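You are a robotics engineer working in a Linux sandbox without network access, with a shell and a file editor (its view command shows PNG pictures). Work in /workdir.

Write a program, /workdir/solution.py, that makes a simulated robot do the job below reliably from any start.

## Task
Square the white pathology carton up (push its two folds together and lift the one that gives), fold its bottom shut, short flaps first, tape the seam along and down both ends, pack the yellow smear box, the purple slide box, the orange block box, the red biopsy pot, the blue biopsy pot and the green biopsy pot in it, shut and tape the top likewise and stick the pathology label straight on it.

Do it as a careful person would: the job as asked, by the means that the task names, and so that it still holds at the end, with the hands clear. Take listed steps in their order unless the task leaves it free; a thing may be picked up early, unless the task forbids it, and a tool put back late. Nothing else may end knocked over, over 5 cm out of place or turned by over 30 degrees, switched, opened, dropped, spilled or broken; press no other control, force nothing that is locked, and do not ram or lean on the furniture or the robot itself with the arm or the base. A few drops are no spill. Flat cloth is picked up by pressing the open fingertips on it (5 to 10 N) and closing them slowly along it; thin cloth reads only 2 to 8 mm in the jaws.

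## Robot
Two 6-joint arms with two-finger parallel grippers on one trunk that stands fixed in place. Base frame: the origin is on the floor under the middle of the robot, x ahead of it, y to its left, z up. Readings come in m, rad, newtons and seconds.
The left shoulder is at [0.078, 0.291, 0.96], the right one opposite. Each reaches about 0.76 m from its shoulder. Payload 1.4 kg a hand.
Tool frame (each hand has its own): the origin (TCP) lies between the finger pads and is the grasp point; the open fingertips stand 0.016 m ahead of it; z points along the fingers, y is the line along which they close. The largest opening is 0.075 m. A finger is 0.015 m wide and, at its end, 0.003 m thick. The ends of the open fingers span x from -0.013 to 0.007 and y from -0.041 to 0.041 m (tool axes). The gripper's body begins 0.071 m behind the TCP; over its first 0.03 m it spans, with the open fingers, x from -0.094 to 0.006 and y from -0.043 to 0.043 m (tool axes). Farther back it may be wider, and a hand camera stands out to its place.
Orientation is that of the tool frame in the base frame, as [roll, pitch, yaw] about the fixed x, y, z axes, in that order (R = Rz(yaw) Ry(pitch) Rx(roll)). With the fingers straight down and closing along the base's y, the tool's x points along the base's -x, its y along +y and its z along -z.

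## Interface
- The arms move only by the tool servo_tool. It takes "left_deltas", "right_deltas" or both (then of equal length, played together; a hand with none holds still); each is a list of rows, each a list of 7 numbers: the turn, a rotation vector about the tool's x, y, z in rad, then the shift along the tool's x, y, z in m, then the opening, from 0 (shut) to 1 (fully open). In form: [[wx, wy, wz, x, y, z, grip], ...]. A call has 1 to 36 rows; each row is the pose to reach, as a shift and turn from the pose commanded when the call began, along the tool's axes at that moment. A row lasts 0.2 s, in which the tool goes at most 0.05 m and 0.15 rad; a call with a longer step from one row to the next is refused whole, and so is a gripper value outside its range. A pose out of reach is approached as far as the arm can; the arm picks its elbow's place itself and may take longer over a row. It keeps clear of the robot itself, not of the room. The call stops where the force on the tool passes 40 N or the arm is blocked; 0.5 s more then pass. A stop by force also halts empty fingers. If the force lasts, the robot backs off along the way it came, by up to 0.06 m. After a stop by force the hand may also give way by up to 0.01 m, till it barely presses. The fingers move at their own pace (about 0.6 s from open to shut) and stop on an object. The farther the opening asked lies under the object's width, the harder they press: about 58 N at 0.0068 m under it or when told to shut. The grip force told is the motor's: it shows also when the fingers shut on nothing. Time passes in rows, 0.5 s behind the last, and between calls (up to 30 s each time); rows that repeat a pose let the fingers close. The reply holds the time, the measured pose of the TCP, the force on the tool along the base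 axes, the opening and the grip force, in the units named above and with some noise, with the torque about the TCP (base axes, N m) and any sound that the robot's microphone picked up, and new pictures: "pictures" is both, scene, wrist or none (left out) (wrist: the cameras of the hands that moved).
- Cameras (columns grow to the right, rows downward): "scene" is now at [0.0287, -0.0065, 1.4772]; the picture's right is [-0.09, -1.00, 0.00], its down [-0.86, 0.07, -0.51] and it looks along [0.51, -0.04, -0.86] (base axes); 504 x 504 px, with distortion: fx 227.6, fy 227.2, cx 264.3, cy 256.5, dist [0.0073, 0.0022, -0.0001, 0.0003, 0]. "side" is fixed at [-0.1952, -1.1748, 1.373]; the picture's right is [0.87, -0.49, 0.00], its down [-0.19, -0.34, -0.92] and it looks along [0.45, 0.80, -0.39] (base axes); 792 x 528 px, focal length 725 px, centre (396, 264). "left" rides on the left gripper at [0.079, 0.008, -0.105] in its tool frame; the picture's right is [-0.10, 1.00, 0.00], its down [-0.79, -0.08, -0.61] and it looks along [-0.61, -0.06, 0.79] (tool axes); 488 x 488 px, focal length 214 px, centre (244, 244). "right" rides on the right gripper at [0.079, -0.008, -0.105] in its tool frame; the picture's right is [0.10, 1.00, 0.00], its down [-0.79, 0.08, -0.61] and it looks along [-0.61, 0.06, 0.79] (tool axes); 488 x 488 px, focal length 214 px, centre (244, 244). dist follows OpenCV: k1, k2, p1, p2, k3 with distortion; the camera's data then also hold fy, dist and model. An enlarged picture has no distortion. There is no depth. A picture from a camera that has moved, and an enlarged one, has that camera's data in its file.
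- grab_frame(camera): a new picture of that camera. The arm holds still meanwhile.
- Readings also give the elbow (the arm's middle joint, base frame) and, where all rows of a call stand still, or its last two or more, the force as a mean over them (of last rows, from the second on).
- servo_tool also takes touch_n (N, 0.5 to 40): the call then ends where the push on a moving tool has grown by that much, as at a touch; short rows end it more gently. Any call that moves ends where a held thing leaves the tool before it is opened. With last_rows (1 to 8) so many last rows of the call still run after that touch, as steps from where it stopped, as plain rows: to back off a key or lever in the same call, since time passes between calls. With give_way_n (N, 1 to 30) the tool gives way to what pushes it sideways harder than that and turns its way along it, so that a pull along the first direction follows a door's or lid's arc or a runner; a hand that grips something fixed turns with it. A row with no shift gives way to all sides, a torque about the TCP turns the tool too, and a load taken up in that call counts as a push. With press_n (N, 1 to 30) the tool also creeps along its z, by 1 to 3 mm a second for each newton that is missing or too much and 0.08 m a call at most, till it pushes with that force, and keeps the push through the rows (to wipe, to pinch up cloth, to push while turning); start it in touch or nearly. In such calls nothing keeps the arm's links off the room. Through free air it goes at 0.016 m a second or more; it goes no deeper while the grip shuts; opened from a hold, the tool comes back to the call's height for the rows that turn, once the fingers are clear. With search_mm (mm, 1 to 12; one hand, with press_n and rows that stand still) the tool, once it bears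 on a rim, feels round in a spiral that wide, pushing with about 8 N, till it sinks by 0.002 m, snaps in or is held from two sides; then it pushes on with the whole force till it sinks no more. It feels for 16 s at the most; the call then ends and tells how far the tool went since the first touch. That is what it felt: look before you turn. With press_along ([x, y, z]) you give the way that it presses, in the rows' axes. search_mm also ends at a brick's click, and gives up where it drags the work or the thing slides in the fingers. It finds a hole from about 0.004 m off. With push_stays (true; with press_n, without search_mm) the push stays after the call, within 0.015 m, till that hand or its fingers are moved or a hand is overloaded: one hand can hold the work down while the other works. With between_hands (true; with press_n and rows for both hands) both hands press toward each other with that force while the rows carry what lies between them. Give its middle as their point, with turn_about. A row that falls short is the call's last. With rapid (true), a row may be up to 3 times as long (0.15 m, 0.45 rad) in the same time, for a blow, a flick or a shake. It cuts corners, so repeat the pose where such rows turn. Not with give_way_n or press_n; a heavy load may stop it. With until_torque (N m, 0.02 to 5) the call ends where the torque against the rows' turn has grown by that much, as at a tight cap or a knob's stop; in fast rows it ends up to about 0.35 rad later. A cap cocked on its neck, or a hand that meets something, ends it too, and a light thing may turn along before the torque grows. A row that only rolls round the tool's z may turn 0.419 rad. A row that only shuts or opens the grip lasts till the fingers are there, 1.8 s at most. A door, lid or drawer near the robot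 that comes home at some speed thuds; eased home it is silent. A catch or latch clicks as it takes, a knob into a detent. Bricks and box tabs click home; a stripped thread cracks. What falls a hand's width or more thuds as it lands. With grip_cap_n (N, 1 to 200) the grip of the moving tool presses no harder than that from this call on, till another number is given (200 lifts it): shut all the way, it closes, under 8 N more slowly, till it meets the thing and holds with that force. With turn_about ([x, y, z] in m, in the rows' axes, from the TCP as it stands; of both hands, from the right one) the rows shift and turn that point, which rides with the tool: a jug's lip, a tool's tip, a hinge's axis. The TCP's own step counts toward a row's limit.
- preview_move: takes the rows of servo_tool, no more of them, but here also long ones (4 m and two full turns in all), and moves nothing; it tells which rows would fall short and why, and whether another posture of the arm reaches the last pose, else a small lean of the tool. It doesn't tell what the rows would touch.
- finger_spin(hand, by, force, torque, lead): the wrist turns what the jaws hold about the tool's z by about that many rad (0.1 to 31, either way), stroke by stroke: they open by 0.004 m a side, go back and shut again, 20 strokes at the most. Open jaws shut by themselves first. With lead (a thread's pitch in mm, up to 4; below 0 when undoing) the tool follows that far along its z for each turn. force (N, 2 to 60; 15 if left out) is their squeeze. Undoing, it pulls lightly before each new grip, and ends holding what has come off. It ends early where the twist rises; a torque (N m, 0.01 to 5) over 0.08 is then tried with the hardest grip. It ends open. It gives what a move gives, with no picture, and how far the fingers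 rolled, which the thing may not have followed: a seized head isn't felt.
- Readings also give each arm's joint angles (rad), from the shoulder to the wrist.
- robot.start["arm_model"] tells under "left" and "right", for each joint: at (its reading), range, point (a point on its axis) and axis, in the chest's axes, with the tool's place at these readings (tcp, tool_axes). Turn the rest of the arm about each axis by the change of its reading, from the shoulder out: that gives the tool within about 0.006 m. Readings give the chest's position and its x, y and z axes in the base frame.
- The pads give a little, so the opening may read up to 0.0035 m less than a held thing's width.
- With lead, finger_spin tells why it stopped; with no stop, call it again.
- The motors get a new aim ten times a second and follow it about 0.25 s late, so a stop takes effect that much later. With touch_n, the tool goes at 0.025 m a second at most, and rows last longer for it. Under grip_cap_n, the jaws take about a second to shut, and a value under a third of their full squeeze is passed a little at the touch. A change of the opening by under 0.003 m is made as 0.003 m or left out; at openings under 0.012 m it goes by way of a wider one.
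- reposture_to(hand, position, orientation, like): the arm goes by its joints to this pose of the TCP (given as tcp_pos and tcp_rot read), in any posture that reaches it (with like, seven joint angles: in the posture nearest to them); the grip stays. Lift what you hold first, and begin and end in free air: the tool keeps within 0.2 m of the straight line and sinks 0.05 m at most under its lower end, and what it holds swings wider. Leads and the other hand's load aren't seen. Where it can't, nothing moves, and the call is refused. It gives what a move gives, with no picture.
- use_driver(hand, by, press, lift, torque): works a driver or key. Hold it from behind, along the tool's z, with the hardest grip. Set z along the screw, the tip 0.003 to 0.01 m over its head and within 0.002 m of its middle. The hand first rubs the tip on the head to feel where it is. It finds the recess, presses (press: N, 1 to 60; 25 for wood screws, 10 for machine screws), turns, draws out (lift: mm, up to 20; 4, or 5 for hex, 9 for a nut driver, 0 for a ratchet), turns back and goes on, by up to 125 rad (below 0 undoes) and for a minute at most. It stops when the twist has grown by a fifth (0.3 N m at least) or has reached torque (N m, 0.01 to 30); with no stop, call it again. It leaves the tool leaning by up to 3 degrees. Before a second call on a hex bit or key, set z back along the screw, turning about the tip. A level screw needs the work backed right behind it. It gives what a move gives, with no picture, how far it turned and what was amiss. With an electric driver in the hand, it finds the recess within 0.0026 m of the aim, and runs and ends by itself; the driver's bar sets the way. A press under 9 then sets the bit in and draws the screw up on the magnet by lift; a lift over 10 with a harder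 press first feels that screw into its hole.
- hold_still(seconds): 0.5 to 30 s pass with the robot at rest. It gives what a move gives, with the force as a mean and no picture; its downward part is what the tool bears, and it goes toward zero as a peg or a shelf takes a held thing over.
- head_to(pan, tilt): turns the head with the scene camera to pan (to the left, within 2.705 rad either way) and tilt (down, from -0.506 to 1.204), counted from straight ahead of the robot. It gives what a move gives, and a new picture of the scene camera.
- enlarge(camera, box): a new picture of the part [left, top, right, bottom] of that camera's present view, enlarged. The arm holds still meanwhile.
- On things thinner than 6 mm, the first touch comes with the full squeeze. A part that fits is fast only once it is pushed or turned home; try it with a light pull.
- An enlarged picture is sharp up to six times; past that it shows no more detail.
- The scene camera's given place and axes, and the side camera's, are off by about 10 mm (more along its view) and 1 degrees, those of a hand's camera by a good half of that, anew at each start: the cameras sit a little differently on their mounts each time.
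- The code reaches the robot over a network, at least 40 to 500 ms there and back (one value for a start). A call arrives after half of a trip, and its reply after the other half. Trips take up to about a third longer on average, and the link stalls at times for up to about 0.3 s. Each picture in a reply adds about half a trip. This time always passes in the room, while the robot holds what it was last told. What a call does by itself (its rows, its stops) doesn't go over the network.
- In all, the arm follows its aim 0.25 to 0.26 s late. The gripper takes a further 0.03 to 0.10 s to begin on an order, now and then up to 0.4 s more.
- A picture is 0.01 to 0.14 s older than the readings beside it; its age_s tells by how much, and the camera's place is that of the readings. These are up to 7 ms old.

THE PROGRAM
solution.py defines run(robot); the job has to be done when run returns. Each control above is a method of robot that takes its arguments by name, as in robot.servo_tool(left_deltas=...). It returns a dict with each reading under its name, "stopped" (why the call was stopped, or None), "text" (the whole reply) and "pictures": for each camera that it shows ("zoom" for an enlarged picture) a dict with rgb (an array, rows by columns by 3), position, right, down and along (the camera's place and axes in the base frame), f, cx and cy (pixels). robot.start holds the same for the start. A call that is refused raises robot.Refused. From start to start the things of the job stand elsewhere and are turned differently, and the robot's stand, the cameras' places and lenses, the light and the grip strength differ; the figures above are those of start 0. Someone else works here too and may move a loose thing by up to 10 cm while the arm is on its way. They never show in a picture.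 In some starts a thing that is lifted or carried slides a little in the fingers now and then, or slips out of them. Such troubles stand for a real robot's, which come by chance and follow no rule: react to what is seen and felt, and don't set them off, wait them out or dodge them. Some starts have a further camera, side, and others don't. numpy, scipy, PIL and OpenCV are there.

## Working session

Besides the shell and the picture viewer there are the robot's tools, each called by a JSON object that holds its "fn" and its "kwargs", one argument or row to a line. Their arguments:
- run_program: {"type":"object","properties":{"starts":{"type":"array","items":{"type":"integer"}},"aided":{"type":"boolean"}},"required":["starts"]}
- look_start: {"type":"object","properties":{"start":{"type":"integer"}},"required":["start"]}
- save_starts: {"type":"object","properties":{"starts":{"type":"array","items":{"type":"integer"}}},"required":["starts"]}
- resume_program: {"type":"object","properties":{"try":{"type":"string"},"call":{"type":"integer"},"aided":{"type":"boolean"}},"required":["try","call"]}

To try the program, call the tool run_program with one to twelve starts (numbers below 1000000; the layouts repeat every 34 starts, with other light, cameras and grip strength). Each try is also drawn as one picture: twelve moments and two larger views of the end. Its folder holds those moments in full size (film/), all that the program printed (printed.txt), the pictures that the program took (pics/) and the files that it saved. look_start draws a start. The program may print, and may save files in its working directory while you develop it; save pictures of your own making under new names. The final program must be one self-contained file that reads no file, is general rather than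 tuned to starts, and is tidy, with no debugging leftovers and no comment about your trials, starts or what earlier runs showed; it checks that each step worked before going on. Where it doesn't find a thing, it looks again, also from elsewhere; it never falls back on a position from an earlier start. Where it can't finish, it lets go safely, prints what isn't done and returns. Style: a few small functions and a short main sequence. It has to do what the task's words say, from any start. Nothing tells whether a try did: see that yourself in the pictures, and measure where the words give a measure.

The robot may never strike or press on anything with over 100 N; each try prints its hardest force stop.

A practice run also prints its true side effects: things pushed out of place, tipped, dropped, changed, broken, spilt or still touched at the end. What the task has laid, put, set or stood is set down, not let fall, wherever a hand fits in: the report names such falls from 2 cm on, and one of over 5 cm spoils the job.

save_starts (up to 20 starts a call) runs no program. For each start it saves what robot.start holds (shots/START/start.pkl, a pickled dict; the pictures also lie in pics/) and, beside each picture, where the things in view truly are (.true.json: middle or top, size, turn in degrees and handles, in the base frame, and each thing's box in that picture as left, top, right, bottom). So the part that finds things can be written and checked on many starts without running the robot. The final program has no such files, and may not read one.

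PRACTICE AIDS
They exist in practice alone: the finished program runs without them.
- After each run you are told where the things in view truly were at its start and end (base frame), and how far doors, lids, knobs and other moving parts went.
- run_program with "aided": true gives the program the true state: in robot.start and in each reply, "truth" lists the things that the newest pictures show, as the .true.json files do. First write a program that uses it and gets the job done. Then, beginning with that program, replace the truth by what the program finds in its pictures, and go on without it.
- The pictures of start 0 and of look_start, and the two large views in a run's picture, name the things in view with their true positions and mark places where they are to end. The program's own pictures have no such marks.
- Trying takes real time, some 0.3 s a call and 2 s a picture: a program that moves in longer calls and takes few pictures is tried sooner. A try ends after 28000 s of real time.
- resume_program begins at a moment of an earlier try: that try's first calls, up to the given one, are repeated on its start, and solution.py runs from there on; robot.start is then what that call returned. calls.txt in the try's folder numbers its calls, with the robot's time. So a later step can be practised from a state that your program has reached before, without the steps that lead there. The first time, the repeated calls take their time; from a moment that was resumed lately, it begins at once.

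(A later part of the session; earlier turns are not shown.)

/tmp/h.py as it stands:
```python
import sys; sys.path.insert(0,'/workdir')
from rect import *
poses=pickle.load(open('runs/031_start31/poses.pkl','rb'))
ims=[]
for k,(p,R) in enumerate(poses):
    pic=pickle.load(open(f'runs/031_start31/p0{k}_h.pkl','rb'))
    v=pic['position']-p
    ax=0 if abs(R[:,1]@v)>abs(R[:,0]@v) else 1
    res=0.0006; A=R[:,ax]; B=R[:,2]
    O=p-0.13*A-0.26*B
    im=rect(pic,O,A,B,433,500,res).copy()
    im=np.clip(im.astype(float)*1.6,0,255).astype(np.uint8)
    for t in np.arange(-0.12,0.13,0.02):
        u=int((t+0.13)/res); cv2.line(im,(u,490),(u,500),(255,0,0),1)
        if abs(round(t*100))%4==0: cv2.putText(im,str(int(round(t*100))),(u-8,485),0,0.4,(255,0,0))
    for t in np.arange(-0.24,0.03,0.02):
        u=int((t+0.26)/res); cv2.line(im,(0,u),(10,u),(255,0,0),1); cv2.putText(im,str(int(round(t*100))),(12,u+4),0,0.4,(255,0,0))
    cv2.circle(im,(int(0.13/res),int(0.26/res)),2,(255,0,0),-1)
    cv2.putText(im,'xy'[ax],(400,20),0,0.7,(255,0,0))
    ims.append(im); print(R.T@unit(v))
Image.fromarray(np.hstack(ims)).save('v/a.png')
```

```bash
cd /workdir && ls && wc -l src/*.py h.py && cat go.sh merge.sh build.sh && cat src/a_motion.py
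```

```text
__pycache__
body.py
build.sh
cnt
collect.py
conf.json
dev.py
dry.sh
e1.py
e2.py
e3.py
e4.py
e5.py
e6.py
ed.py
fake
go.sh
h.py
kin.py
lay.py
main.py
merge.sh
mkfake.py
mot.py
off.py
old_src12
old_src13
old_src7
old_src8
pics
rect.py
resume.txt
runs
s1.py
s10.py
s2.py
s3.py
s4.py
s5.py
s6.py
s7.py
s8.py
s9.py
safe_104.py
sheet.sh
sheetn.sh
shots
solution.py
src
start0
t1.py
t10.py
t11.py
t12.py
t13.py
t14.py
t15.py
t16.py
t17.py
t18.py
t19.py
t2.py
t20.py
t21.py
t22.py
t23.py
t24.py
t25.py
t26.py
t27.py
t28.py
t29.py
t3.py
t30.py
t31.py
t32.py
t33.py
t4.py
t5.py
t6.py
t7.py
t8.py
t9.py
tools_m.py
use.sh
v
vt.py
   479 src/a_motion.py
   150 src/b_eyes.py
   519 src/b_scene.py
   469 src/c_job.py
   181 src/d_tape.py
    87 src/e_pack.py
    80 src/f_label.py
    36 src/final.py
    33 src/y_steps.py
    45 src/z_main.py
   208 h.py
  2287 total
#!/bin/bash
# go.sh "runs/N stage"|"" until "talk,stages" [start|all]: build, configure the dev stub, dry run; ONLY=a,b picks the steps
cd /workdir; ./build.sh; export OMP_NUM_THREADS=1 OPENBLAS_NUM_THREADS=1
printf "import sys; sys.path.insert(0,'/workdir')\nfrom h import staged\ndef run(robot): staged(robot)\n" > solution.py
python - "$1" "$2" "$3" "$ONLY" <<'Q'
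import sys,json; json.dump({'from':sys.argv[1],'until':sys.argv[2],'talk':sys.argv[3].split(','),'only':[s for s in sys.argv[4].split(',') if s]},open('/workdir/conf.json','w'))
Q
[ "$4" = none ] || python h.py $4 2>&1 | tail -${TAIL:-36} | cut -c1-${CUT:-220}
#!/bin/bash
# writes the self-contained solution.py from src/
cd /workdir; cat src/[a-y]_*.py src/final.py | grep -v -E '^\s*dev\(' > solution.py; python -m pyflakes solution.py 2>/dev/null; python -c "import solution"; wc -l solution.py
#!/bin/bash
cat /workdir/src/[a-z]_*.py > /workdir/main.py
"""Squares a flat carton up, shuts and tapes its bottom, packs it, shuts and tapes its top and labels it."""
import contextlib
import copy

import cv2
import numpy as np
from scipy.optimize import least_squares
from scipy.spatial.transform import Rotation

HANDS = ('left', 'right')
ENDS = (('left', 1), ('right', -1))
TABLE = 0.74
Z = np.array([0., 0., 1.])
NO_PUSH = np.zeros(3)


class Trouble(Exception):
    """A step did not work."""


class Unseen(Trouble):
    """A thing is not seen, or not as it should be."""


class NoWay(Trouble):
    """A hand cannot get to a pose."""


class Stopped(Trouble):
    """The robot has cut a move short."""


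# ---------------------------------------------------------------- geometry

def sind(a):
    return np.sin(np.radians(a))


def cosd(a):
    return np.cos(np.radians(a))


def unit(v):
    return np.asarray(v, float) / np.linalg.norm(v)


def bearing(v):
    return np.degrees(np.arctan2(v[1], v[0]))


def wrap(a, period=360):
    return (a + period / 2) % period - period / 2


def turn(v):
    return Rotation.from_rotvec(v).as_matrix()


def turn_of(R):
    return Rotation.from_matrix(R).as_rotvec()


def yawed(a):
    return turn(np.radians(a) * Z)


def frame(z, x):
    z = unit(z)
    x = unit(x - z * (x @ z))
    return np.column_stack([x, np.cross(z, x), z])


def lean(ahead, side, pitch, tilt=0):
    """Tool frame that points down, pitched toward ahead and tilted toward side, with its camera behind."""
    return frame(sind(pitch) * ahead + cosd(pitch) * (sind(tilt) * side - cosd(tilt) * Z), -ahead)


def beads(*segments):
    """Spheres (x, y, z, radius) along segments (start, end, radius)."""
    rows = [np.r_[p, r] for a, b, r in segments
            for p in np.linspace(a, b, 2 + int(np.linalg.norm(np.subtract(b, a)) / max(r, 0.012)))]
    return np.array(rows).reshape(-1, 4)


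def distance(points, block):
    """Signed distance of points from a block (centre, axes, half sizes)."""
    centre, axes, half = block
    d = np.abs((points - centre) @ axes) - half
    return np.linalg.norm(np.maximum(d, 0), axis=-1) + np.minimum(d.max(-1), 0)


# ---------------------------------------------------------------- arms

class Chain:
    """Kinematics of one arm."""
    USED = [0, 1, 3, 4, 5, 6]
    SHY = np.array([1, 1, 14, 1, 1, 1])  # A straight elbow does not bend again.

    def __init__(self, start, name):
        model, chest = start['arm_model'][name], np.array(start['chest position'])
        self.zero = np.array(model['at'])[self.USED]
        self.low, self.high = np.array(model['range'])[self.USED].T
        self.points = np.array(model['point'])[self.USED] + chest
        self.axes = np.array([unit(a) for a in np.array(model['axis'])[self.USED]])
        self.cross = np.array([np.cross(np.eye(3), a) for a in self.axes])
        self.tcp = np.array(model['tcp']) + chest
        self.tool = Rotation.from_matrix(np.array(model['tool_axes']).T).as_matrix()

    def links(self, q):
        """Tool place and frame, joint places and joint axes, for one posture or many."""
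        d = (np.asarray(q) - self.zero)[..., None, None]
        turns = np.eye(3) + np.sin(d) * self.cross + (1 - np.cos(d)) * (self.cross @ self.cross)
        R, t = np.broadcast_to(np.eye(3), d.shape[:-3] + (3, 3)), 0
        points, axes = [], []
        for k, (p, a) in enumerate(zip(self.points, self.axes)):
            points.append(R @ p + t)
            axes.append(R @ a)
            R = R @ turns[..., k, :, :]
            t = points[-1] - R @ p
        return R @ self.tcp + t, R @ self.tool, np.stack(points, -2), np.stack(axes, -2)

    def pose(self, q):
        return self.links(q)[:2]

    def jacobian(self, q):
        p, _, points, axes = self.links(q)
        return np.vstack([np.cross(axes, p - points).T, axes.T])

    def near(self, p, R, q, rounds=40, tip=NO_PUSH, margin=0):
        """The posture next to q that comes nearest to a pose of the tip, and by how much it misses; the turn gives way first."""
        low, high = self.low + margin * self.SHY, self.high - margin
        for _ in range(rounds):
            p0, R0, points, axes = self.links(q)
            p0 = p0 + R0 @ tip
            miss = np.r_[p - p0, 0.03 * turn_of(R @ R0.T)]
            J = np.vstack([np.cross(axes, p0 - points).T, 0.03 * axes.T])
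            for _ in range(3):
                step = J.T @ np.linalg.solve(J @ J.T + 2e-5 * np.eye(6), miss)
                free = np.where(step > 0, q < high, q > low) | (step == 0)
                if free.all():
                    break
                J *= free
            q = np.clip(q + step * 0.4 / max(0.4, np.abs(step).max()), low, high)
            if np.abs(step).max() < 1e-4:
                break
        return q, np.linalg.norm(miss)

    def solve(self, p, R, tip=NO_PUSH, most=1e-4):
        """A posture for a pose of the tip, or None."""
        facing = np.radians(bearing(p - R @ (tip + [0.044, 0, 0.15]) - self.points[0])) * self.axes[0][2]
        found = []
        for roll in (0, -1.6, 1.6):
            found.append(self.near(p, R, np.array([facing, 0.4, 1.4, 0.6, 1.57, roll]), 25, tip, 0.04))
            if found[-1][1] < 1e-4:
                break
        q, miss = min(found, key=lambda result: result[1])
        return q if miss < most else None

    def slack(self, q):
        return np.minimum(q - self.low, self.high - q).min()


class Arm:
    """One arm: where its tip is wanted, how hard it is to push, and the command that makes the soft joints do so.
    told is the arm as its readings and commands have it; chain is the arm with the offsets of its joints and its base."""
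    MISS = 0.008
    STIFFNESS = np.array([80., 80., 80., 10., 10., 10.])
    FRICTION, DRAG = np.array([[0.0045, 0.0078, 0.006, 0.0195, 0.0195, 0.016], [0.001, 0.002, 0.0023, 0.0057, 0.004, 0.004]])
    SAG = np.array([0, -0.0038, -0.0036, 0, 0, 0])
    PALM = beads(*[((x, -0.028, -0.086), (x, 0.028, -0.086), 0.017) for x in (-0.079, -0.044, -0.009)],
                 ((-0.044, 0, -0.125), (-0.044, 0, -0.17), 0.036),
                 ((0.085, 0, -0.108), (0.085, 0, -0.108), 0.022), ((0.085, 0, -0.108), (-0.01, 0, -0.14), 0.008))
    FINGER = beads(((0.004, 0.001, 0.014), (0.002, 0.007, -0.015), 0.003), ((0.002, 0.007, -0.015), (-0.004, 0.015, -0.06), 0.009),
                   ((-0.011, 0.001, 0.014), (-0.036, 0.005, -0.017), 0.003), ((-0.036, 0.005, -0.017), (-0.083, 0.008, -0.056), 0.006),
                   ((-0.02, 0.015, -0.035), (-0.055, 0.015, -0.058), 0.01))

    def __init__(self, name, start):
        self.name = name
        self.told, self.chain = Chain(start, name), Chain(start, name)
        self.grip = 1.0
        self.tip = np.zeros(3)
        self.read(start)
        self.sent = self.reading
        self.restart()
        self.drop()

    def read(self, reply):
        self.reading = np.array(reply[self.name + '_tcp_pos']), Rotation.from_euler('xyz', reply[self.name + '_tcp_rot']).as_matrix()
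        self.q = self.told.near(*self.reading, np.array(reply[self.name + '_joint angles'])[Chain.USED], 5)[0]
        self.pos, self.rot = self.chain.pose(self.q)
        self.width = reply[self.name + '_gripper_width']

    def restart(self):
        self.p, self.R = self.pos, self.rot
        self.wanted = self.turned = self.q
        self.push = NO_PUSH
        self.way, self.bend, self.trim, self.friction = np.zeros((4, 6))

    def correct(self, offsets, shift):
        self.chain.zero, self.chain.points, self.chain.tcp = self.told.zero - offsets, self.told.points + shift, self.told.tcp + shift
        (self.pos, self.rot), (self.p, self.R) = self.chain.pose(self.q), self.chain.pose(self.wanted)

    def take(self, weight, centre, shape):
        self.weight, self.centre, self.cargo = weight, np.asarray(centre, float), shape
        self.source, self.span = (self.p, self.R), self.width

    def drop(self):
        self.take(0.0, NO_PUSH, beads())

    @contextlib.contextmanager
    def bare(self):
        """Leave what the hand holds out of its body for a while."""
        cargo, self.cargo = self.cargo, beads()
        try:
            yield
        finally:
            self.cargo = cargo

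    @property
    def at(self):
        return self.pos + self.rot @ self.tip

    @property
    def goal(self):
        return self.p + self.R @ self.tip

    def holds(self, width):
        return abs(self.width - width) < 0.006

    def error(self):
        return np.linalg.norm(self.at - self.goal) + 0.1 * np.linalg.norm(turn_of(self.rot @ self.R.T))

    def posture(self, p, R, most=1e-4):
        return self.chain.solve(p, R, self.tip, most)

    def reaches(self, *poses):
        return all(self.posture(*pose[:2]) is not None for pose in poses)

    def softness(self, way):
        """How far the tool's command has to lead for each newton that the tip pushes this way."""
        J = self.chain.jacobian(self.wanted)
        return np.linalg.norm(J[:3] @ (J.T @ np.r_[way, np.cross(self.R @ self.tip, way)] / self.STIFFNESS))

    def lead(self):
        return self.way * self.friction + self.bend

    def command(self):
        asked = np.clip(self.wanted + self.lead() + self.trim, self.chain.low + 0.028 * Chain.SHY, self.chain.high - 0.01)
        return (*self.told.pose(asked), self.grip)

    def aim(self, q, grip, push):
        """The joints give under the push and the load, and their friction grows with all that they bear."""
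        self.p, self.R, points, axes = self.chain.links(q)
        self.wanted, self.grip, self.push = q, grip, push

        def torque(place, force, joints=6):
            return (np.cross(place - points, force) * axes).sum(1) * (np.arange(6) < joints)

        pushing, lifting = torque(self.goal, push), torque(self.p + self.R @ self.centre, self.weight * Z)
        own = (torque(points[1:3].mean(0), 15 * Z, 2) + torque(points[2:4].mean(0), 12 * Z, 3) + torque(points[4], 6 * Z, 4)
               + torque(self.p - self.R @ [0.03, 0, 0.1], 8 * Z))
        self.bend = (pushing + lifting) / self.STIFFNESS + self.SAG
        self.friction = self.FRICTION + self.DRAG * np.abs(pushing + lifting + own)
        urge = q + 0.15 * pushing / self.STIFFNESS
        turns = np.abs(urge - self.turned) > 0.0015
        self.way = np.where(turns, np.sign(urge - self.turned), self.way)
        self.turned = np.where(turns | ((urge - self.turned) * self.way > 0), urge, self.turned)
        return self.command()

    def reach(self, p, R, grip, push):
        q, miss = self.chain.near(p, R, self.wanted, tip=self.tip, margin=0.04)
        dev('miss', self.name, miss)
        if miss > self.MISS:
            raise NoWay(f'the {self.name} hand cannot reach {np.round(p, 3)}')
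        return self.aim(q, grip, push)

    def learn(self, normal=None):
        """Trim the command by what is left of the error; in touch with a face, take the face's place as felt."""
        if normal is not None:
            self.p = self.p + normal * ((self.at - self.goal) @ normal)
            before, self.wanted = self.wanted, self.chain.near(self.p, self.R, self.wanted)[0]
            self.turned = self.turned + self.wanted - before
        error = self.wanted - self.q
        self.trim = self.trim + error * np.where(error * self.way > 0, 0.9, 0.4)
        self.way = np.where(np.abs(error) > 0.003, np.sign(error), self.way)
        return self.command()

    def body(self, q, grip=None):
        """Centres and radii of spheres that cover the hand, its load and the arm; the upper arm's come last."""
        p, R, points, _ = self.chain.links(q)
        finger = self.FINGER + [0, 0.0375 * (self.grip if grip is None else grip), 0, 0]
        hand = np.vstack([finger, finger * [1, -1, 1, 1], self.PALM, self.cargo])
        centres, radii = [p[..., None, :] + hand[:, :3] @ np.swapaxes(R, -1, -2)], [hand[:, 3]]
        for k, count, radius in ((3, 3, 0.046), (2, 7, 0.042), (1, 6, 0.04)):
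            t = np.linspace(0, 1, count)[:, None]
            centres.append(points[..., k + 1, None, :] * (1 - t) + points[..., k, None, :] * t)
            radii.append(np.full(count, radius))
        return np.concatenate(centres, -2), np.concatenate(radii)


class Bot:
    """Both arms, and the things that their free moves go round."""

    def __init__(self, robot):
        self.robot, self.last, self.tries = robot, robot.start, 0
        self.arm = {h: Arm(h, robot.start) for h in HANDS}
        level = np.eye(3)
        self.things = {'table': ([0.7, 0, TABLE - 0.1], level, [0.53, 1.2, 0.1]),
                       'platform': ([0.0426, 0, 0.819], level, [0.1216, 0.4354, 0.035]),
                       'mast': ([-0.02, 0, 1.2], level, [0.07, 0.07, 0.4]), 'head': ([0, 0, 1.5], level, [0.13, 0.13, 0.13])}

    def call(self, name, **arguments):
        try:
            reply = getattr(self.robot, name)(**arguments)
        except self.robot.Refused as refusal:
            raise Trouble(str(refusal)) from refusal
        if 'left_tcp_pos' in reply:
            self.last = reply
            for arm in self.arm.values():
                arm.read(reply)
        return reply

    def heard(self, sound):
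        return any(line.startswith('heard') and sound in line for line in self.last['text'].split('\n'))

    def play(self, rows, **options):
        """Send rows of commanded poses (p, R, grip), in as many calls as they need."""
        done, total = 0, max(map(len, rows.values()))
        while done < total:
            deltas = {}
            for h, poses in rows.items():
                p0, R0 = self.arm[h].sent
                deltas[h] = np.array([[*turn_of(R0.T @ R), *(R0.T @ (p - p0)), g] for p, R, g in poses[done:done + 36]])
            n = min(1 + np.argmax(np.r_[np.linalg.norm(d[:-1, :3], axis=1) > 1.8, True]) for d in deltas.values())
            reply = self.call('servo_tool', rapid=True, **{h + '_deltas': d[:n].tolist() for h, d in deltas.items()}, **options)
            done += n
            for h in rows:
                arm = self.arm[h]
                arm.sent = arm.told.pose(arm.q + arm.lead()) if f'{h} hand out of reach' in reply['text'] else rows[h][done - 1][:2]
            if reply['stopped']:
                self.after_stop(rows)
                raise Stopped(reply['stopped'])

    def after_stop(self, moved):
        """A stop makes both hands' commands their measured poses; a hand that was only holding takes up its push again."""
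        for h, arm in self.arm.items():
            arm.sent = arm.reading
            if h in moved or not arm.push.any():
                arm.restart()
        for h, arm in self.arm.items():
            if arm.push.any():
                push, arm.push = arm.push, NO_PUSH
                self.go(h, push=push)

    def move(self, paths, speed=0.15, spin=0.6, rest=1, **options):
        """paths: hand -> waypoints (p, R, grip, push), None or left out for unchanged, passed in step by the hands."""
        rows, arms = {h: [] for h in paths}, {h: copy.copy(self.arm[h]) for h in paths}
        for k in range(max(map(len, paths.values()))):
            legs, n = {}, 1
            for h, way in paths.items():
                arm = arms[h]
                now = (arm.goal, arm.R, arm.grip, arm.push)
                p, R, grip, push = [a if b is None else b for a, b in zip(now, (*way[min(k, len(way) - 1)], None, None, None))]
                legs[h] = now, p - now[0], turn_of(arm.R.T @ R), grip, push - arm.push
                n = max(n, *(np.linalg.norm(legs[h][i]) / most for i, most in ((1, 0.2 * speed), (2, 0.2 * spin), (4, 2))))
            n = int(np.ceil(n - 1e-6))
            for h, (now, shift, twist, grip, more) in legs.items():
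                rows[h] += [arms[h].reach(now[0] + shift * t, now[1] @ turn(twist * t), grip, now[3] + more * t)
                            for t in np.arange(1, n + 1) / n]
        for h in paths:
            vars(self.arm[h]).update(vars(arms[h]))
        self.play({h: r + r[-1:] * rest for h, r in rows.items()}, **options)

    def go(self, h, p=None, R=None, grip=None, push=None, **options):
        self.move({h: [(p, R, grip, push)]}, **options)

    def both(self, steps, **options):
        self.move({h: [step[h] for step in steps] for h in steps[0]}, **options)

    def use(self, tip):
        for arm in self.arm.values():
            arm.tip = tip

    def settle(self, *hands, within=0.002, tries=2):
        for _ in range(tries):
            off = [h for h in hands or HANDS if self.arm[h].error() > within]
            if any(self.arm[h].error() > 0.07 for h in off):
                raise Trouble('a hand is held up')
            if off:
                self.play({h: [self.arm[h].learn()] * 2 for h in off})

    def track(self, steps, speed=0.05, within=0.004, most=8):
        """Pass the steps one by one; what a tip falls short by is added to its push, up to most newtons."""
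        extra = {h: NO_PUSH for h in steps[0]}
        for step in steps:
            for _ in range(3):
                self.move({h: [(p, R, g, push + extra[h])] for h, (p, R, g, push) in step.items()}, speed=speed, rest=0)
                short = {h: self.arm[h].goal - self.arm[h].at for h in step}
                for h in step:
                    more = extra[h] + 180 * short[h]
                    extra[h] = more * most / max(np.linalg.norm(more), most)
                if max(map(np.linalg.norm, short.values())) < within:
                    break

    def clearance(self, h, q, grip=None, but=()):
        """The least gap between an arm in these postures and the things, the other arm and its own shoulder."""
        arm, other = self.arm[h], self.arm[HANDS[h == 'left']]
        centres, radii = arm.body(q, grip)
        gaps = [(distance(centres, block) - radii)[..., :-6].min(-1) for name, block in self.things.items() if name not in but]
        for mine, places, sizes in ((slice(None), *other.body(other.wanted)),
                                    (slice(-16), arm.chain.points[1] - np.outer([0, 0.05, 0.1], Z), 0.035)):
            squares = (centres[..., mine, :] ** 2).sum(-1)[..., None] + (places ** 2).sum(-1) - 2 * centres[..., mine, :] @ places.T
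            gaps.append((np.sqrt(np.abs(squares)) - radii[mine, None] - sizes).min((-1, -2)) - 0.015)
        return np.min(gaps, axis=0)

    def leeway(self, h, poses, grip=None, but=()):
        """The least gap round a hand at these poses, less a little where it can hardly reach them; -1 where it cannot."""
        arm = self.arm[h]
        postures = [arm.posture(*pose[:2]) for pose in poses]
        if any(q is None for q in postures):
            return -1
        return min(0.015, self.clearance(h, np.array(postures), grip, ('table', *but)).min()) - 0.05 * max(0, 0.3 - min(map(arm.chain.slack, postures)))

    def route(self, h, goal, grip, but):
        """Postures from the present one to the goal, by way of two others where the straight way is not clear."""
        arm, chance = self.arm[h], np.random.default_rng(0)
        ends = np.array([arm.wanted, goal])
        room = self.clearance(h, ends, grip, but)

        def judged(middle):
            corners = np.vstack([ends[0], middle, ends[1]])
            way = np.vstack([np.linspace(a, b, 2 + int(np.abs(b - a).max() / 0.04))[1:] for a, b in zip(corners, corners[1:])])
            wanted = np.min([np.abs(way - q).max(1) * 0.06 + r - 0.004 for q, r in zip(ends, room)], axis=0).clip(None, 0.03)
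            lack = (wanted - self.clearance(h, way, grip, but)).clip(0)
            cost = 80 * np.linalg.norm(lack) + np.linalg.norm(np.diff(corners, axis=0), axis=1).sum()
            return cost, (lack / np.maximum(wanted, 0.006)).max(), middle, way

        def raised(up, back):
            return np.array([arm.chain.near(p + up * Z - back * R[:, 2], R, q, 8)[0] for q, p, R in zip(ends, *arm.chain.pose(ends))])

        best = judged(np.linspace(*ends, 4)[1:3])
        if best[1] > 0.1:
            best = min([best] + [judged(raised(up, back)) for up in (0, 0.04, 0.08, 0.14) for back in (0, 0.05)], key=lambda way: way[0])
        for k in range(500):
            if best[1] < 0.1 + k / 1000:
                return best[3]
            trial = best[2] + chance.normal(0, chance.choice([0.04, 0.1, 0.25]), 6) * chance.choice([[1, 0], [0, 1], [1, 1]])[:, None]
            best = min(best, judged(np.clip(trial, arm.chain.low + 0.05 * Chain.SHY, arm.chain.high - 0.08)), key=lambda way: way[0])
        raise NoWay(f'the {h} hand finds no free way')

    def travel(self, h, p, R, grip=None, speed=0.35, but=()):
        """Move a hand's tip through free air to a pose."""
        arm = self.arm[h]
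        grip = arm.grip if grip is None else grip
        goal = arm.posture(p, R, arm.MISS)
        if goal is None:
            raise NoWay(f'the {h} hand cannot reach {np.round(p, 3)}')
        dev('miss', h, 0.03 * np.linalg.norm(turn_of(R.T @ arm.chain.pose(goal)[1])))
        self.settle(h, within=0.014)
        arm.trim = np.zeros(6)
        way = np.vstack([arm.wanted, self.route(h, goal, max(grip, arm.grip), but)])
        places, frames = arm.chain.pose(way)
        twists = Rotation.from_matrix(frames[1:] @ frames[:-1].transpose(0, 2, 1)).magnitude()
        lengths = np.max([np.linalg.norm(np.diff(places, axis=0), axis=1), 0.28 * twists, 0.28 * np.abs(np.diff(way, axis=0)).max(1)], axis=0)
        along = np.r_[0, np.cumsum(lengths + 1e-6)]
        n = 2 + int(1.3 * along[-1] / (0.2 * speed))
        t = np.arange(1, n + 1) / n
        marks = along[-1] * (0.5 * t + 0.25 * (1 - np.cos(np.pi * t)))
        rows = [arm.aim(q, grip, NO_PUSH) for q in np.column_stack([np.interp(marks, along, joint) for joint in way.T])]
        self.play({h: rows + rows[-1:]})

    def park(self, *hands):
        """Put hands aside, out of the head camera's view of the table; if none are named, those that are free."""
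        for h, side in ENDS:
            arm, out = self.arm[h], yawed(55 * side)
            place = np.array([0.25, 0.57 * side, 1.0])
            if (h in hands or not (hands or arm.weight or arm.push.any())) and np.linalg.norm(arm.p - place) > 0.01:
                R = lean(out[:, 0], out[:, 1], 15)
                self.travel(h, place + R @ arm.tip, R)
```

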